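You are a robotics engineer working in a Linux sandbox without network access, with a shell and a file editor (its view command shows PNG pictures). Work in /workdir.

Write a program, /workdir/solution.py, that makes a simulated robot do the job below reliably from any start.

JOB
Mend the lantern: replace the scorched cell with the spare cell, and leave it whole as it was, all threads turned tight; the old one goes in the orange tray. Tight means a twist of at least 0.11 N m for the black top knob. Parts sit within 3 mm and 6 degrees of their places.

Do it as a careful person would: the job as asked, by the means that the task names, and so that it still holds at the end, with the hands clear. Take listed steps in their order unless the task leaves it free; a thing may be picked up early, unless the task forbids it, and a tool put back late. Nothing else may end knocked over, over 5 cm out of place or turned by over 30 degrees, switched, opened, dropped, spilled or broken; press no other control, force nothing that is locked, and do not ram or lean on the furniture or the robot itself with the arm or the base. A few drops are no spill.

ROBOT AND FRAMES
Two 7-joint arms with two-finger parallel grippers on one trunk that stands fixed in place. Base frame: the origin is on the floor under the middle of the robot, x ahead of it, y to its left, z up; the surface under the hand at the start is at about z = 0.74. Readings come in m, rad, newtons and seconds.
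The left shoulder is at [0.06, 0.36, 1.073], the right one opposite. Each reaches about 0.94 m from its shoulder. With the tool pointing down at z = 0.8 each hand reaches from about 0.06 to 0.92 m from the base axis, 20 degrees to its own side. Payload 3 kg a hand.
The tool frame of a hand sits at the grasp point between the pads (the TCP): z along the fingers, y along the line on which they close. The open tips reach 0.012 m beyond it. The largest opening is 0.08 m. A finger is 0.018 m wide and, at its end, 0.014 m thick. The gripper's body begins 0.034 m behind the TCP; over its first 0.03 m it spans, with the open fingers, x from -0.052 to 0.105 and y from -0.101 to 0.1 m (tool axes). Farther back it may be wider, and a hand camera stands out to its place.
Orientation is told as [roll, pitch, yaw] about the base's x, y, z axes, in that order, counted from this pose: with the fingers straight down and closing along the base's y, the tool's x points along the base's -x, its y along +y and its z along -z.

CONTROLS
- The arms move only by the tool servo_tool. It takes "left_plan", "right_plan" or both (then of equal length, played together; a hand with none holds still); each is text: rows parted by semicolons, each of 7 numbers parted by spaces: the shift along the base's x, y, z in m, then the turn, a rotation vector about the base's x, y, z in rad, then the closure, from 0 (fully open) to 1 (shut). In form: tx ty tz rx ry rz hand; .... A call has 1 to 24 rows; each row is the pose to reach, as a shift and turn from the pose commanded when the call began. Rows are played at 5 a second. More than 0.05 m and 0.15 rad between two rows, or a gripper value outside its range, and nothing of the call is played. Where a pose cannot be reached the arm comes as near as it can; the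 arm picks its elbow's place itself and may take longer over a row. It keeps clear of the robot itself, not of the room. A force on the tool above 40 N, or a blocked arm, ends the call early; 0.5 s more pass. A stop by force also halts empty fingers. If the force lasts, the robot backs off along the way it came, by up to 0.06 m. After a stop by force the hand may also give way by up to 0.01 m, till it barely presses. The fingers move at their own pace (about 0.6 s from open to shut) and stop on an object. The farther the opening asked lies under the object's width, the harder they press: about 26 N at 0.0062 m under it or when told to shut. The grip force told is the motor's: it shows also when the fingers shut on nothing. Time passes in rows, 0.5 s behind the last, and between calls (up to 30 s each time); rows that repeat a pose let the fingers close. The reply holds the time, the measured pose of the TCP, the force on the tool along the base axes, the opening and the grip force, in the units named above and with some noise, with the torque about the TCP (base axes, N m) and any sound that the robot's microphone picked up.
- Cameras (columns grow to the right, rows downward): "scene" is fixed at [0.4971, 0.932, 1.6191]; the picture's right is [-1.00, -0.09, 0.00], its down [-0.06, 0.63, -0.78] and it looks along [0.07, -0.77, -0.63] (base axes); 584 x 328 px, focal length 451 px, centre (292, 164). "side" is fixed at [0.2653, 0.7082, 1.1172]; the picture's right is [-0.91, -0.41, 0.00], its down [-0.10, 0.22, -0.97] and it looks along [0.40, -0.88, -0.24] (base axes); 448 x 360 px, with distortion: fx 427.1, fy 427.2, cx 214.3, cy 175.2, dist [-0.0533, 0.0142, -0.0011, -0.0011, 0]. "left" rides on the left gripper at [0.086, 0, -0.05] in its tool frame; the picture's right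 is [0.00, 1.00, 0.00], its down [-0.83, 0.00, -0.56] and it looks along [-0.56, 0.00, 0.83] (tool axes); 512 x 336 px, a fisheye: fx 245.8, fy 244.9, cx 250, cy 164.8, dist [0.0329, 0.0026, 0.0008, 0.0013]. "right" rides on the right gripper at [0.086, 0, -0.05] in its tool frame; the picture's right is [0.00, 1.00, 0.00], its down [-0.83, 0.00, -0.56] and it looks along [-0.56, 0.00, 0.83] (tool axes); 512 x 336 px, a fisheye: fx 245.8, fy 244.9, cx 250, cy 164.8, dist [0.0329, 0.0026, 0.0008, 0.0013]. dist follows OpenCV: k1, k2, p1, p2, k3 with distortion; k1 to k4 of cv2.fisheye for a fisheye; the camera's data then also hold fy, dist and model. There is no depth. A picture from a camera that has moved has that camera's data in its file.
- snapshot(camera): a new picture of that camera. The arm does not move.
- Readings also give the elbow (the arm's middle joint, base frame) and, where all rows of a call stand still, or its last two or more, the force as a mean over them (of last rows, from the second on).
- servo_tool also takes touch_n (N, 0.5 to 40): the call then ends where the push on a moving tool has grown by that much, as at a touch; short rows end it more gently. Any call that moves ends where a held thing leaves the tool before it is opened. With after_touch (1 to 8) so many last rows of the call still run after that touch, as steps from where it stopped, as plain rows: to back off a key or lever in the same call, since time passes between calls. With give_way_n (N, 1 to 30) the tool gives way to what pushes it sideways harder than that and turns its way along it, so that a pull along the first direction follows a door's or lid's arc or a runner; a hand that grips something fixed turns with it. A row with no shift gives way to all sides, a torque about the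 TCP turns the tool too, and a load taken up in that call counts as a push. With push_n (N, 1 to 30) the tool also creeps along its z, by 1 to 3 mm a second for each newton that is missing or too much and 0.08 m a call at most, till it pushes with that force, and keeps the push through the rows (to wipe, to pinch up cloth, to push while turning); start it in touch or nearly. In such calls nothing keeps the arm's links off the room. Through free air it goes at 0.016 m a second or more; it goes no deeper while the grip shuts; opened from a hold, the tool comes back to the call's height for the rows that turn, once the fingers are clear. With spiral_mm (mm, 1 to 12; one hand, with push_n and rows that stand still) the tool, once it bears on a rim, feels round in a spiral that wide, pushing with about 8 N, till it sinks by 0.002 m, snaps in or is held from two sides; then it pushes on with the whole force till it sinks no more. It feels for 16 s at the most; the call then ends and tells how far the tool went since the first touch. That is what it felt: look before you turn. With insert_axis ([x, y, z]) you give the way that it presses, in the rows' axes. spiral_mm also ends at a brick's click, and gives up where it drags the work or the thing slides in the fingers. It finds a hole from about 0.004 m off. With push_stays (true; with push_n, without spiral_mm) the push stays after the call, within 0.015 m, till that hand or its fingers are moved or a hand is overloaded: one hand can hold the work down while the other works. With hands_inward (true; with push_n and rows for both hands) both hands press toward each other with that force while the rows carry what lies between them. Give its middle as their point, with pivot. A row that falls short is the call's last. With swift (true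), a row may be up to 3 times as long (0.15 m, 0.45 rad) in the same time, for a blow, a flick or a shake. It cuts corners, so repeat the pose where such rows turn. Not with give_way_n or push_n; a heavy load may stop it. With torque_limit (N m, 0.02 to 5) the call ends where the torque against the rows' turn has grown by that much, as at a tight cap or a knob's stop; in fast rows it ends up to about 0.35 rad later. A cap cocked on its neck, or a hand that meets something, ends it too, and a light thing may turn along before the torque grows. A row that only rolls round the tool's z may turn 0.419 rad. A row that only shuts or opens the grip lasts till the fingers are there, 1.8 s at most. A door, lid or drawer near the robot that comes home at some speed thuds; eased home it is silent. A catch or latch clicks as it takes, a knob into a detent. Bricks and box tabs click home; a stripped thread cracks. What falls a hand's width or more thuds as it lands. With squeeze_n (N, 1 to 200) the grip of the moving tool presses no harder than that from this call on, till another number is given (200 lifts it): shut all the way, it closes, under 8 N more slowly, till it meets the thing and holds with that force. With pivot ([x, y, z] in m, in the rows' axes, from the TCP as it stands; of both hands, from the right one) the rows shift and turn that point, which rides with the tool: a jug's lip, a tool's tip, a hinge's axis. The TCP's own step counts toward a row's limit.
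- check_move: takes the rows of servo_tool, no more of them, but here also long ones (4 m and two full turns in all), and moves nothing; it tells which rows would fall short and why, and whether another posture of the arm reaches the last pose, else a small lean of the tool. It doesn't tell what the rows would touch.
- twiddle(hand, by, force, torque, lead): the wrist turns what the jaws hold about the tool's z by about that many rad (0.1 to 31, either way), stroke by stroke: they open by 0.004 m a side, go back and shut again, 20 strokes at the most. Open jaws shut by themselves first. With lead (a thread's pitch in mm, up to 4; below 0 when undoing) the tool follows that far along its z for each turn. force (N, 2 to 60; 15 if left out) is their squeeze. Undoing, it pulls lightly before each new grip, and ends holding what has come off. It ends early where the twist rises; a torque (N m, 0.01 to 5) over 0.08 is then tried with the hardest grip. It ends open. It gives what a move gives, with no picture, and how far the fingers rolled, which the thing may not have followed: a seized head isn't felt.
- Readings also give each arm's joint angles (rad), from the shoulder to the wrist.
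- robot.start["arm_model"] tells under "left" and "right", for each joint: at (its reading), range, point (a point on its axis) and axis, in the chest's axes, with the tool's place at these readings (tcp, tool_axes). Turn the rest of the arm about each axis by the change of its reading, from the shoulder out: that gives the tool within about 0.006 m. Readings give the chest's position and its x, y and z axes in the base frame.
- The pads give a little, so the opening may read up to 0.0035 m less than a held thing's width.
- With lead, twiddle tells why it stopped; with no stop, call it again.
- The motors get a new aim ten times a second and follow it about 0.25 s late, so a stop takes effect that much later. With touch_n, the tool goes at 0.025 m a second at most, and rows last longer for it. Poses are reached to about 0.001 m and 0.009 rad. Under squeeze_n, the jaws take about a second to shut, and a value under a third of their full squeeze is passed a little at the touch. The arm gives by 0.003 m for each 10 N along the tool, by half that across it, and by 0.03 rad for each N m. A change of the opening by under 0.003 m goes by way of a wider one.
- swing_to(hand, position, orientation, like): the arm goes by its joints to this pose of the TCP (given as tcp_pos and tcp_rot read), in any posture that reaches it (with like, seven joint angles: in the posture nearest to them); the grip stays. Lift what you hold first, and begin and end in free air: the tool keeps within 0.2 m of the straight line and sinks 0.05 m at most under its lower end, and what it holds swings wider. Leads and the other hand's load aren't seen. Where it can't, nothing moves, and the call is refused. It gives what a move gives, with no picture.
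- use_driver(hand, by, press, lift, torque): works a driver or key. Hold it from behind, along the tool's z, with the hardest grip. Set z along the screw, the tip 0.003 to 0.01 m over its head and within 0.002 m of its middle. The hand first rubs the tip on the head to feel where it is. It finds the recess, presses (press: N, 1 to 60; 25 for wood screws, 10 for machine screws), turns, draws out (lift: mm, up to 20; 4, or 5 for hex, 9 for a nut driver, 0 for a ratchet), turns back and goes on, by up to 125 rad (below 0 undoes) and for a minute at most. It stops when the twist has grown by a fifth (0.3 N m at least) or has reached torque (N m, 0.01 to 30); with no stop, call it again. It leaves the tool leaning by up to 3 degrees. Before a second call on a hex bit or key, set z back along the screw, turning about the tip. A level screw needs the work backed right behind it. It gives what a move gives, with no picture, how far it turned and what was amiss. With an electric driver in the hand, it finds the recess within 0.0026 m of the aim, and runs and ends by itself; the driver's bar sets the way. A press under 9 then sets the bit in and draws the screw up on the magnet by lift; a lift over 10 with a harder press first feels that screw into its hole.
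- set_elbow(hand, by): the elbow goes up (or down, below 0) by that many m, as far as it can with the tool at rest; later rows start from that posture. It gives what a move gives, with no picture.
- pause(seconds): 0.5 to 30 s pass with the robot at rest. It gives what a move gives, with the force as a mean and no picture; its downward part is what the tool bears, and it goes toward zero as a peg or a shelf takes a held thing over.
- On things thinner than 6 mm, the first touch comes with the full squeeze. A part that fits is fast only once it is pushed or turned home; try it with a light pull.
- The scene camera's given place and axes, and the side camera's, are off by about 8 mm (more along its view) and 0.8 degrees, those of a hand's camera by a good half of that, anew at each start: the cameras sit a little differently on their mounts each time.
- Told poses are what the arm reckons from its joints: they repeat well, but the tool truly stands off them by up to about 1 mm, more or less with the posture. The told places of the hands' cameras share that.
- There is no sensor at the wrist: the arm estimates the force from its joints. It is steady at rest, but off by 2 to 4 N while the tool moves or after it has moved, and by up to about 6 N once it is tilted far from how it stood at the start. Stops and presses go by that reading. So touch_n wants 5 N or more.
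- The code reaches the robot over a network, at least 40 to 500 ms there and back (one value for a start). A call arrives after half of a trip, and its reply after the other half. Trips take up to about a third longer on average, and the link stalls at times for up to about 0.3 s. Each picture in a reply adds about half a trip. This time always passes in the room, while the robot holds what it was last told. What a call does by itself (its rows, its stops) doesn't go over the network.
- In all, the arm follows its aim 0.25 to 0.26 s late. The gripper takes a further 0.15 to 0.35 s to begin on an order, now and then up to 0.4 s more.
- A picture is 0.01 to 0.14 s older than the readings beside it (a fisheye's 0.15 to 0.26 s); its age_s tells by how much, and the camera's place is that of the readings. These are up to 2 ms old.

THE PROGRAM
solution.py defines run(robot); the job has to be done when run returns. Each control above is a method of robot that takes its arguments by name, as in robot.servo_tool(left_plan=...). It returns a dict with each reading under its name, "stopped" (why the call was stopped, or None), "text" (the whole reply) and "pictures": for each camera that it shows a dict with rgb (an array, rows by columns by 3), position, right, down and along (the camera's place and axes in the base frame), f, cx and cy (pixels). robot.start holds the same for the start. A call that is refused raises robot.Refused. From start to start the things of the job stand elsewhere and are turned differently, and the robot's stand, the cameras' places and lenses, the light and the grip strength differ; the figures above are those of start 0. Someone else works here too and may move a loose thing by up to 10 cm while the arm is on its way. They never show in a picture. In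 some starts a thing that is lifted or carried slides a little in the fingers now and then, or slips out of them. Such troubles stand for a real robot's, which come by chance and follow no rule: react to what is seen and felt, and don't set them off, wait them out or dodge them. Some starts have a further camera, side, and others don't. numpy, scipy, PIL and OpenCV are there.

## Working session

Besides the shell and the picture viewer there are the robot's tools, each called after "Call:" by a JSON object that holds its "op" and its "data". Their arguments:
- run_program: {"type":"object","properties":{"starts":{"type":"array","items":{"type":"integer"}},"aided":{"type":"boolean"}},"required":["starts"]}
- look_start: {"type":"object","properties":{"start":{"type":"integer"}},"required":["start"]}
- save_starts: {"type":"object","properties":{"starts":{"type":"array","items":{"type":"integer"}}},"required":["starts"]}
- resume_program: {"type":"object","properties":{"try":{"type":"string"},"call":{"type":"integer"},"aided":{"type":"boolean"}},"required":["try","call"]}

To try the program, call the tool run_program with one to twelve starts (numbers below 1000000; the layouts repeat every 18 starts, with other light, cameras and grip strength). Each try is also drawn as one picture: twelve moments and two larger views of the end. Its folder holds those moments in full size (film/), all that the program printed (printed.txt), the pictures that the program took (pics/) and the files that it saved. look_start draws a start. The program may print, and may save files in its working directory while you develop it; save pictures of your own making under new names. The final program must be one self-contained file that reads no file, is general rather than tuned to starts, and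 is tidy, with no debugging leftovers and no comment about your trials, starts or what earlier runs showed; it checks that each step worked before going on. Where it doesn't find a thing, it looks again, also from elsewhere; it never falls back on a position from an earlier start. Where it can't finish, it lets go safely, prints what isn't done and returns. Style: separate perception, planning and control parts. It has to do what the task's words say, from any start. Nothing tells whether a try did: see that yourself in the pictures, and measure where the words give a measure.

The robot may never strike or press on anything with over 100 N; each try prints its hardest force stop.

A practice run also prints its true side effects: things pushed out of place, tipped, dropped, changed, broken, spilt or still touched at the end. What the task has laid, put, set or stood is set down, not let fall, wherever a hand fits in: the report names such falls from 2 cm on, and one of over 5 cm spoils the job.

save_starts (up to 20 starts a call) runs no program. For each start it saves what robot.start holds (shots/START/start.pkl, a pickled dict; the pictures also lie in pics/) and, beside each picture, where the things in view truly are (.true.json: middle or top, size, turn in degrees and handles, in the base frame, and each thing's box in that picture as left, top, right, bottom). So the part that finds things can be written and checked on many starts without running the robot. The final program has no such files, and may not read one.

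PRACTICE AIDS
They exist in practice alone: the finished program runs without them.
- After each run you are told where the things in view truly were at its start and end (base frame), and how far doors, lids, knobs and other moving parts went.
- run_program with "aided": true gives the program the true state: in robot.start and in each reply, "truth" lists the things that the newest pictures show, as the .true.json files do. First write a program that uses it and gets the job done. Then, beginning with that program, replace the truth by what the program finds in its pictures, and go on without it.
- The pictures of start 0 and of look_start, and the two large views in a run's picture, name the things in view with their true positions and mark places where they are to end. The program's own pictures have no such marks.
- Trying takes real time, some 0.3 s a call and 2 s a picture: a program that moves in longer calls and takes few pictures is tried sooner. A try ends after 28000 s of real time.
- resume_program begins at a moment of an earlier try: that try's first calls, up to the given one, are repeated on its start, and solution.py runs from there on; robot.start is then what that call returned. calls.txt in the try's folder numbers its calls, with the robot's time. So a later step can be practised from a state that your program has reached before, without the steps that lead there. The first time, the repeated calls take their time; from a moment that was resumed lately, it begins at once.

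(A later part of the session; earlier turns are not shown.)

```bash
cd /workdir; sed -n 1,330p src/c_perception.py
```

```text
# ======================================================================================
# Perception
# ======================================================================================

TABLE_RGB = np.array([120.0, 112.0, 92.0])
# Shades of each colour: mean and spread of (red against green, blue against both, brightness), in logarithms.
PALETTE = [
    (GREEN, (-0.45, -0.11, 3.75), (0.11, 0.055, 0.38)),
    (GREEN, (-0.75, -0.13, 3.95), (0.12, 0.05, 0.3)),
    (WHITE, (0.0, -0.05, 4.85), (0.027, 0.05, 0.3)),
    (WHITE, (0.09, -0.8, 4.4), (0.04, 0.3, 0.3)),
    (GREY, (0.0, -0.03, 4.2), (0.03, 0.05, 0.2)),
    (DARK, (-0.02, 0.0, 3.45), (0.06, 0.08, 0.35)),
    (DARK, (0.11, -0.23, 3.45), (0.04, 0.08, 0.2)),
    (PURPLE, (0.29, 0.38, 4.05), (0.06, 0.11, 0.3)),
    (RED, (0.98, -0.58, 3.95), (0.16, 0.11, 0.33)),
    (BROWN, (0.25, -0.11, 3.75), (0.05, 0.045, 0.25)),
    (ORANGE, (0.68, -0.86, 4.1), (0.1, 0.15, 0.38)),
    (BARE, (0.064, -0.22, 4.65), (0.016, 0.022, 0.27)),
    (OTHER, (0.235, -0.53, 4.1), (0.035, 0.07, 0.3)),
]
SURE = 0.5  # the likeness from which a thing counts as seen
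WORK_AREA = np.array([[0.3, -0.8], [1.05, 0.6]])
ATTITUDES = [turned(math.tau * index / count, math.radians(tilt))  # of a round part, all over the sphere
             for tilt, count in zip(range(0, 181, 30), (1, 6, 10, 12, 10, 6, 1)) for index in range(count)]


def colour_features(rgb):
    logs = np.log(rgb + 6)
    return np.stack([logs[..., 0] - logs[..., 1], logs[..., 2] - logs[..., :2].mean(axis=-1), logs.mean(axis=-1)], -1)


def sample(image, pixels):
    """Values of an image at a 2-D array of pixel places."""
    pixels = pixels.astype(np.float32)
    return cv2.remap(image, pixels[..., 0], pixels[..., 1], cv2.INTER_LINEAR, borderMode=cv2.BORDER_REPLICATE)


class View:
    """A picture of a hand's fisheye camera, with the pose that the hand had."""

    def __init__(self, picture, hand, mount):
        self.hand = hand
        self.told = frame(picture['position'], np.column_stack([picture[key] for key in ('right', 'down', 'along')]))
        self.focal = np.array([picture['f'], picture['fy']])
        self.centre = np.array([picture['cx'], picture['cy']]) - 0.5
        self.distortion = np.array(picture['dist'])
        self.remount(mount)
        self.rgb = self.balanced(picture['rgb'].astype(np.float32))
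        self.size = np.array(self.rgb.shape[1::-1])
        self.colours = self.classified(cv2.GaussianBlur(self.rgb, (0, 0), 0.7))

    def remount(self, mount):
        """Takes the camera's offset from its told pose: three shifts and three turns."""
        self.pose = self.told @ nudge(mount)

    @staticmethod
    def balanced(rgb):
        """The picture with its colour cast and exposure taken from the table top, the yellowest large pale area."""
        pixels = rgb[::4, ::4].reshape(-1, 3)
        features = colour_features(pixels)
        pale = np.flatnonzero((np.abs(features - colour_features(TABLE_RGB)) < (0.14, 0.25, 0.9)).all(axis=1))
        chosen = pale[np.argsort(features[pale, 1])[:len(pixels) // 6]]
        for _ in range(2):
            if len(chosen) < 0.03 * len(pixels):
                return rgb
            table = np.median(features[chosen], axis=0)
            chosen = np.flatnonzero((np.abs(features - table) < (0.06, 0.06, 0.6)).all(axis=1))
        gain = TABLE_RGB / np.median(pixels[chosen], axis=0)
        return (rgb * gain / math.sqrt(gain.mean())).astype(np.float32)

    @staticmethod
    def classified(rgb):
        """For each colour of the palette, how likely each pixel is to have it."""
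        features = colour_features(rgb)
        likelihood = np.zeros((HIDDEN, *rgb.shape[:2]), np.float32)
        likelihood[OTHER] = 0.5
        for colour, mean, spread in PALETTE:
            distance = (((features - np.float32(mean)) / np.float32(spread)) ** 2).sum(axis=-1)
            likelihood[colour] += (1 + distance / 6) ** -4.5 / np.prod(spread)
        likelihood /= likelihood.sum(axis=0)
        likelihood[[WHITE, DARK]] += likelihood[GREY]  # white in the shade, or black with a sheen
        return likelihood

    def bend(self, angle):
        return angle * (1 + sum(k * angle ** (2 * i + 2) for i, k in enumerate(self.distortion)))

    def project(self, points):
        seen = carry(inverse(self.pose), points)
        angle = np.arctan2(np.linalg.norm(seen[..., :2], axis=-1, keepdims=True), seen[..., 2:])
        return self.centre + self.focal * self.bend(angle) * unit(seen[..., :2])

    def rays(self, pixels):
        bent = (pixels - self.centre) / self.focal
        angles = np.linspace(0, 1.8, 200)
        angle = np.interp(np.linalg.norm(bent, axis=-1, keepdims=True), self.bend(angles), angles)
        return np.concatenate([np.sin(angle) * unit(bent), np.cos(angle)], axis=-1) @ self.pose[:3, :3].T

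    def ground(self, pixels, height):
        """Where the rays of these pixels come down to a height."""
        rays, eye = self.rays(pixels), self.pose[:3, 3]
        return eye + rays * (height - eye[2]) / np.minimum(rays[..., 2:], -0.05)

    def contains(self, pixels, margin=4):
        """Which pixel places lie in the picture and clear of its black corners."""
        return (((pixels >= margin) & (pixels < self.size - margin)).all(axis=-1)
                & (np.linalg.norm(pixels - self.size / 2, axis=-1) < 0.53 * self.size[0]))

    def cast(self, things, pixels):
        """The solid and the colour that each pixel shows by the models; OTHER where there is none."""
        rays = self.rays(pixels)
        nearest = np.full(len(pixels), np.inf)
        solids, colours = np.full(len(pixels), None), np.full(len(pixels), OTHER)
        for thing in [thing for thing in things if thing.known] + [self.hand]:
            back = inverse(thing.pose)
            eye, turned_rays = carry(back, self.pose[:3, 3]), rays @ back[:3, :3].T
            for solid in thing.solids:
                distance = solid.hit(eye, turned_rays)
                nearer = distance < nearest
                nearest[nearer], solids[nearer], colours[nearer] = distance[nearer], solid, solid.colour
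        colours[~self.contains(pixels)] = HIDDEN
        return solids, colours


class Edges:
    """The edges of a thing and of what rides on it: where the models put them, and where a view has them."""

    def __init__(self, view, things, thing, window):
        self.view = view
        points, tangents, owners = self.outline(things, thing)
        pixels = view.project(points)
        along = unit(view.project(points + 1e-4 * tangents) - pixels)
        normals = along[:, ::-1] * (1, -1)
        offsets = np.array([-2.0, -0.3, 0.3, 2.0])
        solids, colours = (values.reshape(4, -1) for values in
                           view.cast(things, (pixels + offsets[:, None, None] * normals).reshape(-1, 2)))
        before, after = solids[1] == owners, solids[2] == owners
        visible = ((before != after) & (colours[0] == colours[1]) & (colours[1] != colours[2])
                   & (colours[2] == colours[3]) & (colours != HIDDEN).all(axis=0))
        normals[after] *= -1
        inner, outer = np.where(after, colours[2], colours[1]), np.where(after, colours[1], colours[2])
        self.expected = int(visible.sum())
        self.points, self.pixels, self.normals = np.zeros((0, 3)), np.zeros((0, 2)), np.zeros((0, 2))
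        self.owners = owners[:0]
        if self.expected:
            pixels, normals = pixels[visible], normals[visible]
            shift, found = self.search(pixels, normals, inner[visible], outer[visible], window)
            self.points = carry(inverse(thing.pose), points[visible][found])
            self.pixels, self.normals = (pixels + shift[:, None] * normals)[found], normals[found]
            self.owners = owners[visible][found]

    def outline(self, things, thing):
        eye = self.view.pose[:3, 3]
        spacing = np.linalg.norm(thing.position + 0.03 * thing.axis - eye) / 120
        points, tangents, owners = [], [], []
        for member in (other for other in things if other.rides_on(thing)):
            pose = member.pose
            for solid in member.solids:
                for curve, direction in solid.outline(carry(inverse(pose), eye), spacing):
                    points.append(carry(pose, curve))
                    tangents.append(direction @ pose[:3, :3].T)
                    owners += [solid] * len(curve)
        return np.vstack(points), np.vstack(tangents), np.array(owners)

    def search(self, pixels, normals, inner, outer, window):
        """How far along each normal the inner colour gives way to the outer one, and whether it does."""
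        steps = np.arange(-window - 4, window + 4.1, 0.5)
        places = pixels[:, None] + steps[:, None] * normals[:, None]
        signal = np.zeros(places.shape[:2])
        for colour in set(inner) | set(outer) - {OTHER}:
            signal += sample(self.view.colours[colour], places) * ((inner == colour) * 1.0 - (outer == colour))[:, None]
        signal[outer == OTHER] *= 2
        drop = ndimage.correlate1d(signal, np.r_[[0.2] * 5, 0, [-0.2] * 5], axis=1)[:, 8:-8]
        best = np.argmax(drop - 0.25 * np.abs(steps[8:-8]) / window, axis=1)
        rows = np.arange(len(best))
        profile = sample(self.view.rgb, places) ** 2.2 / 100 ** 1.2
        contrast = profile[rows, best + 3] - profile[rows, best + 13]
        slope = np.maximum(-np.gradient(np.einsum('nsc,nc->ns', profile, unit(contrast)), axis=1), 0) ** 2
        shift = steps[best + 8]
        for _ in range(3):
            weight = slope * np.exp(-((steps - shift[:, None]) / 1.6) ** 2) + 1e-9
            shift = (weight * steps).sum(axis=1) / weight.sum(axis=1)
        return shift, (drop[rows, best] > 0.6) & (np.linalg.norm(contrast, axis=1) > 3)

    def errors(self, pose):
        """Pixels from each edge that was found to the models' edge, with the thing at that pose."""
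        return ((self.view.project(carry(pose, self.points)) - self.pixels) * self.normals).sum(axis=1)


def fit(views, things, thing, spread, axes=None, windows=(10, 5, 3, 2)):
    """Moves a thing until its edges lie on those in the views, and returns the edges of each view.

    The spread tells how far it may be off: three shifts and three turns, along the given axes.
    """
    anchor = frame(thing.position, axes)
    rest, twist = inverse(anchor) @ thing.pose, np.zeros(6)

    def errors(guess):
        return np.concatenate([edges.errors(anchor @ nudge(guess) @ rest) for edges in matches])

    for window in windows:
        matches = [Edges(view, things, thing, window) for view in views]
        if sum(len(edges.points) for edges in matches) < 8:
            break
        twist = solve(errors, spread, 0.3 + window / 12, twist)
        thing.put(anchor @ nudge(twist) @ rest, thing.parent)
    return matches


def turn_to_handle(view, things, foot):
    """Turns the lantern to where the view shows its handle, or to where the handle may be hidden."""
    turns = np.linspace(-math.pi, math.pi, 181)
    poses = [foot.pose @ frame(axes=turned(turn)) for turn in turns]
    pixels = view.project(np.array([carry(pose, Foot.HANDLE) for pose in poses]))
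    solids, colours = view.cast(things, pixels.reshape(-1, 2))
    handle = [solid for solid in foot.solids if isinstance(solid, Box)]
    shown = (colours == OTHER) | ((colours != HIDDEN) & [solid in handle for solid in solids])
    evidence = (sample(view.colours[GREEN], pixels) - 0.5) * shown.reshape(pixels.shape[:2])
    foot.put(poses[np.argmax(evidence.mean(axis=1) - 0.05 * np.sqrt(np.abs(turns)))])


def fit_resting(view, things, thing, spread=None):
    if isinstance(thing, Foot):
        turn_to_handle(view, things, thing)
    return fit([view], things, thing, spread or table_spread(thing))[0]


def calibrate(views, things, thing):
    """The true mount of a camera, from its views of one thing on the table; the thing is placed too."""
    position, spread, matches = thing.position, table_spread(thing), []
    for view in views:
        view.remount(np.zeros(6))
        thing.put(frame(position, turned(thing.yaw)))
        slide(view, things, thing, 24)
        matches.append(fit_resting(view, things, thing, (0.01, 0.01, 0.01, 0.02, 0.02, 0.1)))
    start = frame(position, turned(thing.yaw))

    def place(guess):
        for each in views:
            each.remount(guess[:6])
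        thing.put(frame(guess[6:9]) @ start @ nudge(np.r_[0, 0, 0, guess[9:]]))

    def errors(guess):
        place(guess)
        return np.concatenate([edges.errors(thing.pose) for edges in matches])

    unknowns = np.zeros(12)
    for _ in range(3):
        unknowns = solve(errors, (0.005,) * 3 + (0.006,) * 3 + spread, 0.6, unknowns)
        place(unknowns)
        matches = [Edges(view, things, thing, 3) for view in views]
    return unknowns[:6]


def template(view, things, thing):
    """Pixels on a thing and in a band round it, with the colours that they should have."""
    members = [other for other in things if other.rides_on(thing)]
    corners = view.project(np.vstack([carry(member.pose, member.skin) for member in members]))
    low, high = np.maximum(corners.min(axis=0), -40), np.minimum(corners.max(axis=0), view.size + 40)
    step = max(1.0, math.sqrt(np.prod(np.maximum(high - low, 1)) / 900))
    grid = np.stack(np.meshgrid(*(np.arange(a - 4 * step, max(a, b) + 4 * step, step) for a, b in zip(low, high))), -1)
    solids, colours = view.cast(things, grid.reshape(-1, 2))
    own = {solid for member in members for solid in member.solids}
    inside = np.array([solid in own for solid in solids]).reshape(grid.shape[:2])
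    colours = colours.reshape(inside.shape)
    band = ndimage.binary_dilation(inside, iterations=3) & (colours == OTHER)
    inside &= colours != HIDDEN
    return grid[inside], colours[inside], grid[band]


def agreement(view, inside, colours, band, shifts):
    """For each shift of a template, the share of right colours on it less that of those colours round it."""
    def mean(image, pixels):
        return sample(image, shifts[:, None] + pixels).mean(axis=1) if len(pixels) else 0

    present = np.unique(colours)
    shares = np.array([(colours == colour).mean() for colour in present]) ** 0.5
    score = sum(share * mean(view.colours[colour], inside[colours == colour]) for colour, share in zip(present, shares))
    telling = present[present != WHITE]  # blurred borders look white
    return score / shares.sum() - 0.5 * mean(view.colours[telling].sum(axis=0), band)


def shift_to_match(views, things, thing, shifts):
    """Moves a thing by the shift at which its colours match the views best, and returns how well they do."""
    middle, scores = thing.middle, -1e-3 * np.linalg.norm(shifts, axis=1)
    for view in views:
        inside, colours, band = template(view, things, thing)
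        if len(inside) >= 12:
            scores += agreement(view, inside, colours, band, view.project(middle + shifts) - view.project(middle))
    thing.put(frame(shifts[np.argmax(scores)]) @ thing.pose, thing.parent)
    return scores.max() / len(views)


def slide(view, things, thing, reach):
    """Slides a thing over the table to where its colours match best, by up to so many pixels."""
    middle = thing.middle
    places = view.ground(view.project(middle) + lattice(reach, 17, 2), middle[2])
    return shift_to_match([view], things, thing, places - middle)


def likeness(view, things, thing):
    """From 0 to 1: how well colours and edges of the view bear the thing out, where it is thought to be."""
    inside, colours, band = template(view, things, thing)
    edges = Edges(view, things, thing, 2)
    if len(inside) < 12 or edges.expected < 15:
        return 0.0
    sharp = np.count_nonzero(np.abs(edges.errors(thing.pose)) < 1.3) / edges.expected
    return math.sqrt(max(0.0, agreement(view, inside, colours, band, np.zeros((1, 2)))[0]) * sharp)


def table_spread(thing):
    """How a thing can move on the table; a round one that stands has no heading."""
    has_heading = not (isinstance(thing, Part) and (thing.upright or thing.upside_down))
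    return 0.01, 0.01, 0.0004, 0, 0, 0.1 * has_heading


def resting(thing, pose):
    """The pose, raised or lowered till the thing lies on the table."""
    lowest = 0 if pose[2, 2] > 0.99 else (thing.skin @ pose[2, :3]).min()
    return frame(UP * (TABLE - lowest - pose[2, 3])) @ pose


def come_to_rest(part):
    """The pose on the table that a part takes when it is let go."""
    stands = part.axis[2] > math.cos(part.righting_tilt)
    axes = turned(part.yaw) if stands else turned(bearing(part.axis), part.fallen_tilt)
    return resting(part, frame(part.position if stands else part.middle - axes[:, 2] * part.height / 2, axes))


def follow(view, things, thing):
```

```bash
cd /workdir; sed -n 330,660p src/c_perception.py
```

```text
def follow(view, things, thing):
    """Measures a thing near its last place and at its last height; if it is not there, nothing changes."""
    before = thing.pose
    on_table = resting(thing, before)
    for reach in (0, 24):
        thing.put(on_table if abs(on_table[2, 3] - before[2, 3]) < 0.003 else before)
        if reach:
            slide(view, things, thing, reach)
        fit_resting(view, things, thing)
        if likeness(view, things, thing) > SURE:
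            return True
    thing.put(before)
    return False


def visibility(view, things, thing):
    """The share of a thing that is neither hidden nor out of the picture."""
    members = [other for other in things if other.rides_on(thing)]
    pixels = view.project(np.vstack([carry(member.pose, member.skin[::7]) for member in members]))
    own = {solid for member in members for solid in member.solids}
    solids, colours = view.cast(things, pixels)
    return np.mean([solid in own or colour == OTHER for solid, colour in zip(solids, colours)] & view.contains(pixels))


def blobs(view, things, thing, allowed):
    """Pixel places of the largest patches of a thing's colours that other things do not explain."""
    others = [other for other in things if not other.rides_on(thing)]
    grid = np.stack(np.meshgrid(*(np.arange(0.0, size, 2) for size in view.size)), -1)
    colours = list({solid.colour for solid in thing.solids} - {WHITE})
    explained = view.cast(others, grid.reshape(-1, 2))[1].reshape(grid.shape[:2])
    chosen = ((sample(view.colours[colours].sum(axis=0), grid) > 0.5) & allowed(view.ground(grid, TABLE + 0.02))
              & ~ndimage.binary_dilation(np.isin(explained, colours + [HIDDEN])))
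    patches, count = ndimage.label(ndimage.binary_opening(chosen, np.ones((2, 2))))
    ground = (sample(view.colours[BARE], grid) > 0.5) | ~np.isin(explained, (OTHER, HIDDEN))
    ranked = []
    for patch in (patches == index + 1 for index in range(count)):
        around = ndimage.binary_dilation(patch, iterations=4) & ~patch
        if patch.sum() >= 6 and ground[around].mean() > 0.15:
            ranked.append((-patch.sum(), *grid[patch].mean(axis=0)))
    return [np.array(pixel) for _, *pixel in sorted(ranked)[:5]]


def find(view, things, thing, rests, allowed):
    """Searches a view for a thing that is on the table in one of these rests; if it is not there, nothing changes.

    The last argument tells for an array of points whether the thing may be there.
    """
    before = thing.parent, thing.local
    thing.put(frame())
    best = SURE, None
    for pixel in blobs(view, things, thing, allowed):
        guesses = []
        for rest in rests:
            axes = turned(*rest)
            middle = view.ground(pixel, TABLE + 0.015)
            thing.put(resting(thing, frame(middle - axes[:, 2] * thing.height / 2, axes)))
            slide(view, things, thing, 10 / np.linalg.norm(middle - view.pose[:3, 3]))
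            odds = 1 if thing.upright else 0.85
            guesses.append((odds * slide(view, things, thing, 6), odds, thing.pose))
        for rough, odds, pose in sorted(guesses, key=lambda guess: -guess[0])[:3]:
            if rough > 0.25:
                thing.put(pose)
                fit_resting(view, things, thing)
                if allowed(thing.middle):
                    best = max(best, (odds * likeness(view, things, thing), thing.pose), key=lambda found: found[0])
    thing.attach(*(before if best[1] is None else (None, best[1])))
    return best[1] is not None


def support(views, things, part):
    """How well the views bear a part out, if each may place it a little differently; 0 unless two are sure of it."""
    pose, scores = part.pose, []
    for view in views:
        fit([view], things, part, (0.001, 0.001, 0.001, 0, 0, 0), windows=(4, 2))
        scores.append(likeness(view, things, part))
        part.put(pose, part.parent)
    return np.mean(scores) if sorted(scores)[-2] > SURE else 0


def sightings(views, things, part, allowed):
    """Points at which the rays of two views meet that go through patches of a part's colours."""
    sights = [(view, view.rays(pixel)) for view in views for pixel in blobs(view, things, part, allowed)[:3]]
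    points = []
    for (view, ray), (other, other_ray) in itertools.combinations(sights, 2):
        eye, other_eye = view.pose[:3, 3], other.pose[:3, 3]
        lengths = np.linalg.lstsq(np.column_stack([ray, -other_ray]), other_eye - eye, rcond=None)[0]
        first, second = eye + lengths[0] * ray, other_eye + lengths[1] * other_ray
        point = (first + second) / 2
        if (view is not other and np.linalg.norm(first - second) < 0.03 and -0.01 < point[2] - TABLE < 0.16
                and all(np.linalg.norm(point - known) > 0.02 for known in points)):
            points.append(point)
    return points[:4]


def settle_on_table(part):
    """Makes a pose exact that is about one of standing or lying on the table, and tells whether it is."""
    tilt = min((tilt for _, tilt in part.rests), key=lambda rest: abs(rest - math.acos(np.clip(part.axis[2], -1, 1))))
    axes = turned(bearing(part.axis), tilt)
    pose = resting(part, frame(part.middle - axes[:, 2] * part.height / 2, axes))
    ends = np.outer((0, part.height), UP)
    if np.abs(carry(pose, ends) - carry(part.pose, ends)).max() > 0.003:
        return False
    part.put(pose)
    return True


def study(views, things, part, allowed):
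    """Searches several views for a part, however it has come to rest; it keeps its pose unless a better one is found."""
    before = part.parent, part.local
    former = support(views, things, part) if part.known else 0
    part.put(frame())
    guesses = []
    for point, axes in itertools.product(sightings(views, things, part, allowed), ATTITUDES):
        part.put(frame(point - axes[:, 2] * part.solids[0].high / 2, axes))
        guesses.append((shift_to_match(views, things, part, lattice(0.015, 7, 3)), part.pose))
    best = 1.04 * former, None
    for _, pose in sorted(guesses, key=lambda guess: -guess[0])[:8]:
        part.put(pose)
        shift_to_match(views, things, part, lattice(0.006, 7, 3))
        fit(views, things, part, (0.01, 0.01, 0.01, 0.3, 0.3, 0), pose[:3, :3], windows=(10, 7, 5, 3, 2))
        odds = 1 if settle_on_table(part) else 0.9 * (resting(part, part.pose)[2, 3] < part.position[2] + 0.003)
        best = max(best, (odds * support(views, things, part), part.pose), key=lambda found: found[0])
    part.attach(*(before if best[1] is None else (None, best[1])))
    return best[0] > 0


def fit_held(view, things, part):
    """Measures how a part sits between the fingers; if it cannot be made out, nothing changes."""
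    before, across = part.pose, view.hand.pose[:3, 1]
    axes = np.column_stack([np.cross(across, part.axis), across, part.axis])
    spread = 0.0015, 0.0005, 0.005, 0.002, 0.25 * part.height, 0
    for sag in (0, 0.005, 0.01, 0.015):
        part.put(frame(-sag * UP) @ before, part.parent)
        fit([view], things, part, spread, Rotation.from_matrix(axes).as_matrix(), windows=(12, 6, 3, 2))
        if likeness(view, things, part) > SURE:
            return True
    part.put(before, part.parent)
    return False


class TwistGauge:
    """Judges how tight the knob is, from the twist and from how far the lantern turned along at each notch.

    The twist reading is noisy and has an offset, which the first, freely running notches reveal. A lantern
    that is pressed on the table turns along only at about twice the twist that is asked for.
    """

    def __init__(self):
        self.twists, self.drags = [], []

    def add(self, twist, drag):
        self.twists.append(twist)
        self.drags.append(drag)

    def twist(self, notches=5):
        return np.mean(self.twists[-notches:]) - np.mean(self.twists[:6])

    @property
    def tight(self):
        turns_along = sum(drag > NOTCH / 3 for drag in self.drags[-5:]) >= 3
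        keeps_turning = sum(self.drags[-7:]) > 5 * NOTCH
        fingers_slip = self.twist(9) > 1.9 * TIGHT
        return (turns_along and self.twist() > TIGHT) or keeps_turning or fingers_slip


def largest_patch(mask, least_width):
    patches = ndimage.label(ndimage.binary_opening(mask, np.ones((least_width, least_width))))[0]
    return patches == 1 + np.argmax(np.bincount(patches.ravel(), minlength=2)[1:])


class TableMap:
    """Where the table is bare, and how high the things may be that stand on the rest of it."""
    STEP = 0.01
    CLUTTER_HEIGHT = 0.03
    LEAFLET_SLOPE = 1.7

    def __init__(self, views, things):
        xs, ys = (np.arange(low, high, self.STEP) for low, high in WORK_AREA.T)
        places = np.stack(np.meshgrid(xs, ys, [TABLE], indexing='ij'), -1)[:, :, 0]
        seen, bare, white = np.zeros((3, len(xs), len(ys)), bool)
        for view in views:
            pixels = view.project(places)
            shown = view.cast(things, pixels.reshape(-1, 2))[1].reshape(seen.shape) == OTHER
            seen |= shown
            bare |= shown & (sample(view.colours[BARE], pixels) > 0.5)
            white |= shown & (sample(view.colours[WHITE], pixels) > 0.5)
        for thing in things:
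            if thing.known:
                bare |= thing.distance(places) < 0.015
        corners = cv2.convexHull(np.argwhere(largest_patch(bare, 4))[:, ::-1].astype(np.int32))
        top = cv2.fillConvexPoly(np.zeros(seen.shape, np.uint8), corners, 1)
        self.table = ndimage.binary_erosion(top, iterations=3)
        paper = largest_patch(ndimage.binary_closing(white, np.ones((3, 3))) & ~bare & self.table, 3)
        leaflet = np.maximum.accumulate(paper, axis=0) & ~bare
        clutter = ndimage.binary_opening(seen & ~bare & self.table, np.ones((2, 2)))
        leaflet_depth = self.STEP * leaflet.cumsum(axis=0) * leaflet
        heights = np.maximum(self.CLUTTER_HEIGHT * clutter, self.LEAFLET_SLOPE * leaflet_depth)
        self.points = (places + np.minimum(heights, 0.3)[..., None] * UP)[heights > 0]
        self.table &= ~leaflet
        free = self.table & seen & (heights == 0)
        self.room = self.STEP * ndimage.distance_transform_edt(np.pad(free, 1))[1:-1, 1:-1]

    def read(self, layer, points):
        cells = np.round((points[..., :2] - WORK_AREA[0]) / self.STEP).astype(int)
        inside = ((cells >= 0) & (cells < layer.shape)).all(axis=-1)
        cells = cells * inside[..., None]
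        return layer[cells[..., 0], cells[..., 1]] * inside

    def covers(self, points):
        return self.read(self.table, points)

    def room_at(self, points):
        """The distance to the table's edge, or to the nearest thing that has no model."""
        return self.read(self.room, points)


class Scene:
    """What is known of the things on the table."""

    def __init__(self):
        self.foot = Foot()
        self.tray = Thing('tray', tray_solids(), [(yaw, 0) for yaw in np.arange(8) * math.pi / 8])
        self.knob = Part('knob', knob_solids(), 0.124 * UP, ROD_TOP - 0.124, 0.017, fallen_tilts=(math.pi / 2, 1.0))
        self.hood = Part('hood', hood_solids(), FLOOR * UP, ROD_TOP - FLOOR, 0.095)
        self.deck = Part('lamp deck', deck_solids(), 0.079 * UP, ROD_TOP - 0.079, 0.024, fallen_tilts=(2.04,))
        self.old = Part('scorched cell', scorched_cell_solids(), None, SLEEVE_TOP - FLOOR, 0.051, CELL_LEAN)
        self.spare = Part('spare cell', good_cell_solids(), None, SLEEVE_TOP - FLOOR, 0.051, CELL_LEAN)
        self.parts = [self.knob, self.hood, self.deck, self.old, self.spare]
        self.cells = self.cells_in(SLOTS, unknown_cell_solids)
        self.map = None
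        for part in (self.knob, self.hood, self.deck):
            self.seat(part)

    @property
    def things(self):
        return [self.foot, self.tray] + self.parts + self.cells

    @property
    def loose(self):
        """The things whose place on the table is known."""
        return [thing for thing in self.things if thing.known and thing.parent is None]

    @property
    def strewn(self):
        return [thing for thing in self.loose if thing in self.parts]

    def cells_in(self, slots, solids):
        cells = [Thing('cell', solids()) for _ in slots]
        for cell, slot in zip(cells, slots):
            cell.attach(self.foot, frame(slot))
        return cells

    def seat(self, part, rise=0.0):
        part.attach(self.foot, frame(part.seat + rise * UP))

    def seated(self, part):
        return part.parent is self.foot

    def in_tray(self, part):
        return (np.abs(carry(inverse(self.tray.pose), part.middle)[:2]) < TRAY_SIZE[:2] / 2).all()

    def possible(self, points):
        """At which of these points a thing may be found."""
        if self.map:
            return self.map.covers(points)
        return ((points[..., :2] > WORK_AREA[0]) & (points[..., :2] < WORK_AREA[1])).all(axis=-1)

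    def refresh(self, view):
        """Measures the loose things that the view shows well, also where they have been moved."""
        for thing in self.loose:
            was = thing.middle
            if np.linalg.norm(was - view.pose[:3, 3]) < 0.4 and visibility(view, self.things, thing) > 0.6:
                if not follow(view, self.things, thing):
                    rests = [(yaw, tilt) for yaw, tilt in thing.rests if abs(math.cos(tilt) - thing.axis[2]) < 0.2]
                    find(view, self.things, thing, rests,
                         lambda points: self.possible(points) & (np.linalg.norm(points - was, axis=-1) < 0.15))

    def confirm(self, view, thing):
        """Measures a thing, and tells whether it is about where it was thought to be."""
        if thing.parent is None:
            return thing.known and follow(view, self.things, thing)
        return follow(view, self.things, thing.parent) and likeness(view, self.things, thing) > SURE

    def spot(self, view, thing):
        """Looks for a thing where it was, and all over the table."""
        return self.confirm(view, thing) or find(view, self.things, thing, thing.rests, self.possible)

    def trace(self, views, part):
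        """Looks for a part where it was, in its seat, and anywhere else; two views have to agree."""
        if len(views) < 3:
            return False
        if part.known and part.parent and support(views, self.things, part):
            return True
        if part.seat is not None and self.foot.known:
            before = part.parent, part.local
            for rise in (0, THREAD_LEAD * THREAD_ANGLE)[:1 + (part is self.knob)]:
                self.seat(part, rise)
                if support(views, self.things, part):
                    return True
            part.attach(*before)
        return len(views) > 3 and study(views, self.things, part, self.possible)

    def hangs(self, view, lift):
        """Tells whether the view shows the lantern lifted by that much, rather than on the table."""
        standing, scores = self.foot.pose, []
        for height in (lift, 0):
            self.foot.put(frame(height * UP) @ standing)
            fit([view], self.things, self.foot, (0.001, 0.001, 0, 0, 0, 0.1), windows=(4, 2))
            scores.append(likeness(view, self.things, self.foot))
        self.foot.put(standing)
        return scores[0] > scores[1]

    def identify(self, view):
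        """Tells whether the view shows two good cells and a scorched one, and notes which is which."""
        cells = self.cells_in(SLOTS, good_cell_solids)
        things = [self.foot] + cells
        scores = []
        for cell in cells:
            inside, colours, _ = template(view, things, cell)
            if len(inside) < 12:
                return False
            scores.append(agreement(view, inside, colours, inside[:0], np.zeros((1, 2)))[0])
        worst, second, _ = np.argsort(scores)
        if scores[worst] > 0.2 or scores[second] < 0.4:
            return False
        self.old.seat = self.spare.seat = SLOTS[worst]
        self.seat(self.old)
        self.cells = cells[:worst] + cells[worst + 1:]
        return True
```

```bash
cd /workdir; cat src/a_geometry.py src/b_models.py
```

```text
"""Mend the lantern: swap its scorched cell for the spare one, and put the old one in the tray.

The file has five parts: geometry, the models of the things, perception, planning and control.
Lengths are in metres, angles in radians, and poses are 4 x 4 matrices in the robot's base frame.
"""
import itertools
import math
from contextlib import suppress
from functools import cached_property, partial
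from typing import NamedTuple

import cv2
import numpy as np
from scipy import ndimage
from scipy.spatial.transform import Rotation

# ======================================================================================
# Geometry
# ======================================================================================

TABLE = 0.74
UP = np.array([0.0, 0.0, 1.0])
FINGERS_DOWN = np.diag([-1.0, 1.0, -1.0])


def wrap(angle):
    return (angle + math.pi) % math.tau - math.pi


def heading(angle):
    return np.array([math.cos(angle), math.sin(angle), 0.0])


def bearing(vector):
    return math.atan2(vector[1], vector[0])


def unit(vectors):
    return vectors / np.maximum(np.linalg.norm(vectors, axis=-1, keepdims=True), 1e-12)


def frame(position=(0, 0, 0), axes=None):
    pose = np.eye(4)
    pose[:3, 3] = position
    if axes is not None:
        pose[:3, :3] = axes
    return pose


def turned(yaw, pitch=0.0):
    return Rotation.from_euler('yz', [pitch, yaw]).as_matrix()


def nudge(twist):
    """The small motion given by three shifts and a rotation vector."""
    return frame(twist[:3], Rotation.from_rotvec(twist[3:6]).as_matrix())


def carry(pose, points):
    return np.asarray(points) @ pose[:3, :3].T + pose[:3, 3]


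def inverse(pose):
    return frame(-pose[:3, :3].T @ pose[:3, 3], pose[:3, :3].T)


def lattice(reach, count, dimensions):
    """Evenly spaced points round the origin, so many along each axis."""
    return np.array(list(itertools.product(np.linspace(-reach, reach, count), repeat=dimensions)))


def solve(residuals, spread, softness, guess):
    """Improves a guess by robust Gauss-Newton steps; each unknown is expected to be 0 within its spread."""
    spread, guess = np.array(spread, float), guess.copy()
    free = np.flatnonzero(spread)
    prior = spread[free] ** -2
    for _ in range(4):
        error = residuals(guess)
        slopes = np.column_stack([(residuals(guess + 1e-5 * np.eye(len(guess))[i]) - error) / 1e-5 for i in free])
        weight = 0.1 / (softness ** 2 + error ** 2)  # neighbouring residuals repeat each other's errors
        guess[free] -= np.linalg.solve(slopes.T * weight @ slopes + np.diag(prior),
                                       slopes.T @ (weight * error) + prior * guess[free])
    return guess


def slab(origin, rays, low, high):
    """Distances at which rays enter and leave the space between two parallel planes."""
    rays = np.where(np.abs(rays) < 1e-9, 1e-9, rays)
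    first, second = (low - origin) / rays, (high - origin) / rays
    return np.minimum(first, second), np.maximum(first, second)


def line(start, end, spacing):
    """Points along a line, and its direction at each."""
    count = max(1, round(np.linalg.norm(end - start) / spacing))
    points = start + np.outer((np.arange(count) + 0.5) / count, end - start)
    return points, np.tile(unit(end - start), (count, 1))


class Stance(NamedTuple):
    """A pose of a hand whose fingers close level; a positive lean brings its camera side lower."""
    position: np.ndarray
    yaw: float
    lean: float = 0.0

    @property
    def pose(self):
        return frame(self.position, turned(self.yaw, -self.lean) @ FINGERS_DOWN)

    def shifted(self, shift):
        return self._replace(position=self.position + shift)

    def at_height(self, height):
        return self.shifted((height - self.position[2]) * UP)

    def steps_to(self, goal, stride):
        """Evenly spaced stances that lead to the goal."""
        count = max(1, math.ceil(np.linalg.norm(goal.position - self.position) / stride),
                    math.ceil(math.hypot(goal.yaw - self.yaw, goal.lean - self.lean) / 0.12))
        return [Stance(*(a + (b - a) * (step + 1) / count for a, b in zip(self, goal))) for step in range(count)]


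class Cylinder:
    """A solid of one colour whose axis runs along z."""

    def __init__(self, colour, radius, low, high, centre=(0, 0, 0)):
        self.colour, self.radius, self.low, self.high = colour, radius, low, high
        self.centre = np.array(centre, float)

    def hit(self, origin, rays):
        origin = origin - self.centre
        flat = np.maximum(rays[:, 0] ** 2 + rays[:, 1] ** 2, 1e-12)
        middle = -(rays[:, :2] @ origin[:2]) / flat
        square = middle ** 2 - (origin[:2] @ origin[:2] - self.radius ** 2) / flat
        half = np.sqrt(np.maximum(square, 0))
        near, far = slab(origin[2], rays[:, 2], self.low, self.high)
        near, far = np.maximum(near, middle - half), np.minimum(far, middle + half)
        return np.where((square > 0) & (near < far) & (near > 0), near, np.inf)

    def distance(self, points):
        points = points - self.centre
        beside = np.hypot(points[..., 0], points[..., 1]) - self.radius
        beyond = np.maximum(self.low - points[..., 2], points[..., 2] - self.high)
        return np.hypot(np.maximum(beside, 0), np.maximum(beyond, 0))

    def rim(self, height, spacing):
        angles = np.linspace(0, math.tau, max(8, round(math.tau * self.radius / spacing)), endpoint=False)
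        outward = np.column_stack([np.cos(angles), np.sin(angles), 0 * angles])
        return self.centre + self.radius * outward + height * UP, np.cross(UP, outward)

    def outline(self, eye, spacing):
        """The curves that may show as edges from the eye."""
        curves = [self.rim(self.low, spacing), self.rim(self.high, spacing)]
        distance = np.linalg.norm((eye - self.centre)[:2])
        if distance > self.radius:
            for side in (-1, 1):
                angle = bearing(eye - self.centre) + side * math.acos(self.radius / distance)
                foot = self.centre + self.radius * heading(angle)
                curves.append(line(foot + self.low * UP, foot + self.high * UP, spacing))
        return curves

    def skin(self, spacing):
        heights = np.linspace(self.low, self.high, 2 + int((self.high - self.low) / spacing))
        return np.vstack([self.rim(height, spacing)[0] for height in heights] + [self.centre + self.high * UP])


class Box:
    """A solid of one colour between two corners."""

    def __init__(self, colour, corner, opposite):
        self.colour = colour
        self.low, self.high = np.minimum(corner, opposite), np.maximum(corner, opposite)

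    def hit(self, origin, rays):
        near, far = slab(origin, rays, self.low, self.high)
        near, far = near.max(axis=1), far.min(axis=1)
        return np.where((near < far) & (near > 0), near, np.inf)

    def distance(self, points):
        return np.linalg.norm(points - np.clip(points, self.low, self.high), axis=-1)

    def outline(self, eye, spacing):
        corners = np.array(list(itertools.product(*zip(self.low, self.high))))
        return [line(a, b, spacing) for a, b in itertools.combinations(corners, 2) if np.count_nonzero(a - b) == 1]

    def skin(self, spacing):
        return np.vstack([points for points, _ in self.outline(None, spacing)])


# ======================================================================================
# Models of the things
# ======================================================================================

GREEN, WHITE, GREY, DARK, PURPLE, RED, BROWN, ORANGE, BARE, OTHER, HIDDEN = range(11)

FLOOR = 0.014  # height of the foot's inner floor, on which cells and hood stand
SLEEVE_TOP = 0.042
ROD_TOP = 0.131
SLOTS = [0.017 * heading(math.radians(angle)) + FLOOR * UP for angle in (30, 150, 270)]
THREAD_LEAD = 0.001 / math.tau  # the knob's rise for each radian
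THREAD_ANGLE = 6.15 * math.tau  # from tight to off
TIGHT = 0.11  # N m
NOTCH = 0.15  # the knob's last turns are made in steps of this size
TRAY_SIZE = np.array([0.128, 0.098, 0.027])
TRAY_FLOOR = 0.004
CELL_LEAN = math.radians(35)  # a hand that takes a cell leans away from the rod
CAMERA = np.array([0.086, 0, -0.05])  # in the tool frame
GAZE = np.array([-0.56, 0, 0.83])


def good_cell_solids():
    return [Cylinder(PURPLE, 0.009, 0, 0.0539), Cylinder(RED, 0.009, 0.0539, 0.0644),
            Cylinder(WHITE, 0.0066, 0.0644, 0.065)]


def scorched_cell_solids():
    return [Cylinder(BROWN, 0.009, 0, 0.0538), Cylinder(DARK, 0.009, 0.0538, 0.0643)]


def unknown_cell_solids():
    return [Cylinder(HIDDEN, 0.009, 0, 0.065)]


def foot_solids():
    """The lantern's foot with its rod and the sleeves of its cells; the boxes are its handle."""
    sleeves = [Cylinder(DARK, 0.012, 0, SLEEVE_TOP - FLOOR, slot) for slot in SLOTS]
    return [Cylinder(GREEN, 0.0399, 0.0012, 0.0136), Cylinder(GREEN, 0.0367, 0.0136, 0.0217),
            Box(GREEN, (-0.0911, -0.0103, 0.0005), (-0.036, 0.0103, 0.0241)),
            Box(RED, (-0.0621, -0.0049, 0.0241), (-0.0463, 0.0049, 0.0246)),
            Cylinder(WHITE, 0.0028, FLOOR, ROD_TOP)] + sleeves


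def hood_solids():
    return [Cylinder(GREEN, 0.0319, 0, 0.0725), Cylinder(GREEN, 0.028, 0.0725, 0.0757),
            Cylinder(WHITE, 0.0259, 0.0757, 0.1064), Cylinder(GREEN, 0.0263, 0.1064, 0.1097)]


def deck_solids():
    return [Cylinder(GREEN, 0.027, 0, 0.0043), Cylinder(WHITE, 0.0109, 0.0043, 0.0343)]


def knob_solids():
    return [Cylinder(DARK, 0.0086, 0, 0.010), Cylinder(DARK, 0.015, 0.010, 0.0197)]


def tray_solids():
    x, y, height = TRAY_SIZE * (0.5, 0.5, 1)
    walls = [Box(ORANGE, (side * inner[0], side * inner[1], 0), (side * x, side * y, height))
             for side in (-1, 1) for inner in ((x - 0.003, -y), (-x, y - 0.003))]
    return walls + [Box(ORANGE, (-x, -y, 0), (x, y, TRAY_FLOOR))]


def gripper_solids(width):
    """The fingers and the body of a gripper, in the tool frame."""
    solids = [Box(HIDDEN, (-0.032, -0.105, -0.1), (0.032, 0.105, -0.035))]
    for side in (-1, 1):
        for inner, outer, back, front in ((0, 0.0145, -0.010, 0.011), (0.006, 0.021, -0.021, -0.006),
                                          (0.011, 0.028, -0.036, -0.018)):
            solids.append(Box(HIDDEN, (-0.01, side * (width / 2 + inner), back),
                              (0.01, side * (width / 2 + outer), front)))
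    return solids


def wrist_solids():
    """The camera with its bracket, and what lies behind the gripper, in the tool frame."""
    return [Box(HIDDEN, (-0.052, -0.06, -0.11), (0.07, 0.06, -0.044)),
            Box(HIDDEN, (0.032, -0.03, -0.09), (0.07, 0.03, -0.034)),
            Box(HIDDEN, (0.07, -0.03, -0.09), (0.105, 0.03, -0.055)), Cylinder(HIDDEN, 0.058, -0.26, -0.1)]


class Thing:
    """A rigid thing with its origin in the middle of its underside; it may ride on another one."""

    def __init__(self, name, solids, rests=((0, 0),)):
        self.name, self.solids = name, solids
        self.rests = rests  # the (yaw, tilt) pairs in which it is looked for on the table
        self.parent = self.local = None

    def put(self, pose, parent=None):
        self.attach(parent, pose if parent is None else inverse(parent.pose) @ pose)

    def attach(self, parent, local):
        self.parent, self.local = parent, local

    def forget(self):
        self.attach(None, None)

    def rides_on(self, other):
        return self is other or (self.parent is not None and self.parent.rides_on(other))

    def distance(self, points):
        points = carry(inverse(self.pose), points)
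        return np.min([solid.distance(points) for solid in self.solids], axis=0)

    @cached_property
    def skin(self):
        """Points all over it, in its own frame."""
        return np.vstack([solid.skin(0.01) for solid in self.solids])

    @cached_property
    def height(self):
        return self.skin[:, 2].max()

    @property
    def known(self):
        return self.local is not None and (self.parent is None or self.parent.known)

    @property
    def pose(self):
        return self.local if self.parent is None else self.parent.pose @ self.local

    @property
    def position(self):
        return self.pose[:3, 3]

    @property
    def axis(self):
        return self.pose[:3, 2]

    @property
    def yaw(self):
        return bearing(self.pose[:3, 0])

    @property
    def middle(self):
        return self.position + self.axis * self.height / 2

    @property
    def upright(self):
        return self.axis[2] > 0.9

    @property
    def upside_down(self):
        return self.axis[2] < -0.9


class Foot(Thing):
    """The lantern's foot, on which its other pieces ride."""
    HANDLE = np.array(list(itertools.product((-0.087, -0.078, -0.069), (-0.009, 0, 0.009), (0.004, 0.023))))

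    def __init__(self):
        super().__init__('lantern', foot_solids(), [(yaw, 0) for yaw in np.arange(8) * math.tau / 8])


class Part(Thing):
    """A round piece of the lantern."""

    def __init__(self, name, solids, seat, entry, grip_height, lean=0.0, fallen_tilts=(math.pi / 2,)):
        lying = list(itertools.product(np.arange(12) * math.tau / 12, fallen_tilts))
        super().__init__(name, solids, [(0, 0), (0, math.pi)] + lying)
        self.seat = seat  # its place in the frame of the foot
        self.entry = entry  # the height over its seat at which it meets the lantern
        self.grip_height, self.lean = grip_height, lean  # how a hand takes it when it stands
        self.fallen_tilt = fallen_tilts[0]  # how it lies when it is laid down
        self.righting_tilt = math.atan(solids[0].radius / self.height)  # let go with less tilt, it stands

    @property
    def grip_point(self):
        return self.position + self.grip_height * self.axis

    @property
    def width(self):
        return 2 * max(solid.radius for solid in self.solids)

    def width_at(self, point):
        """How wide it is between fingers that close at a point."""
        level = (point - self.position) @ self.axis
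        return 2 * max(solid.radius for solid in self.solids if solid.low - 0.01 < level < solid.high + 0.01)
```

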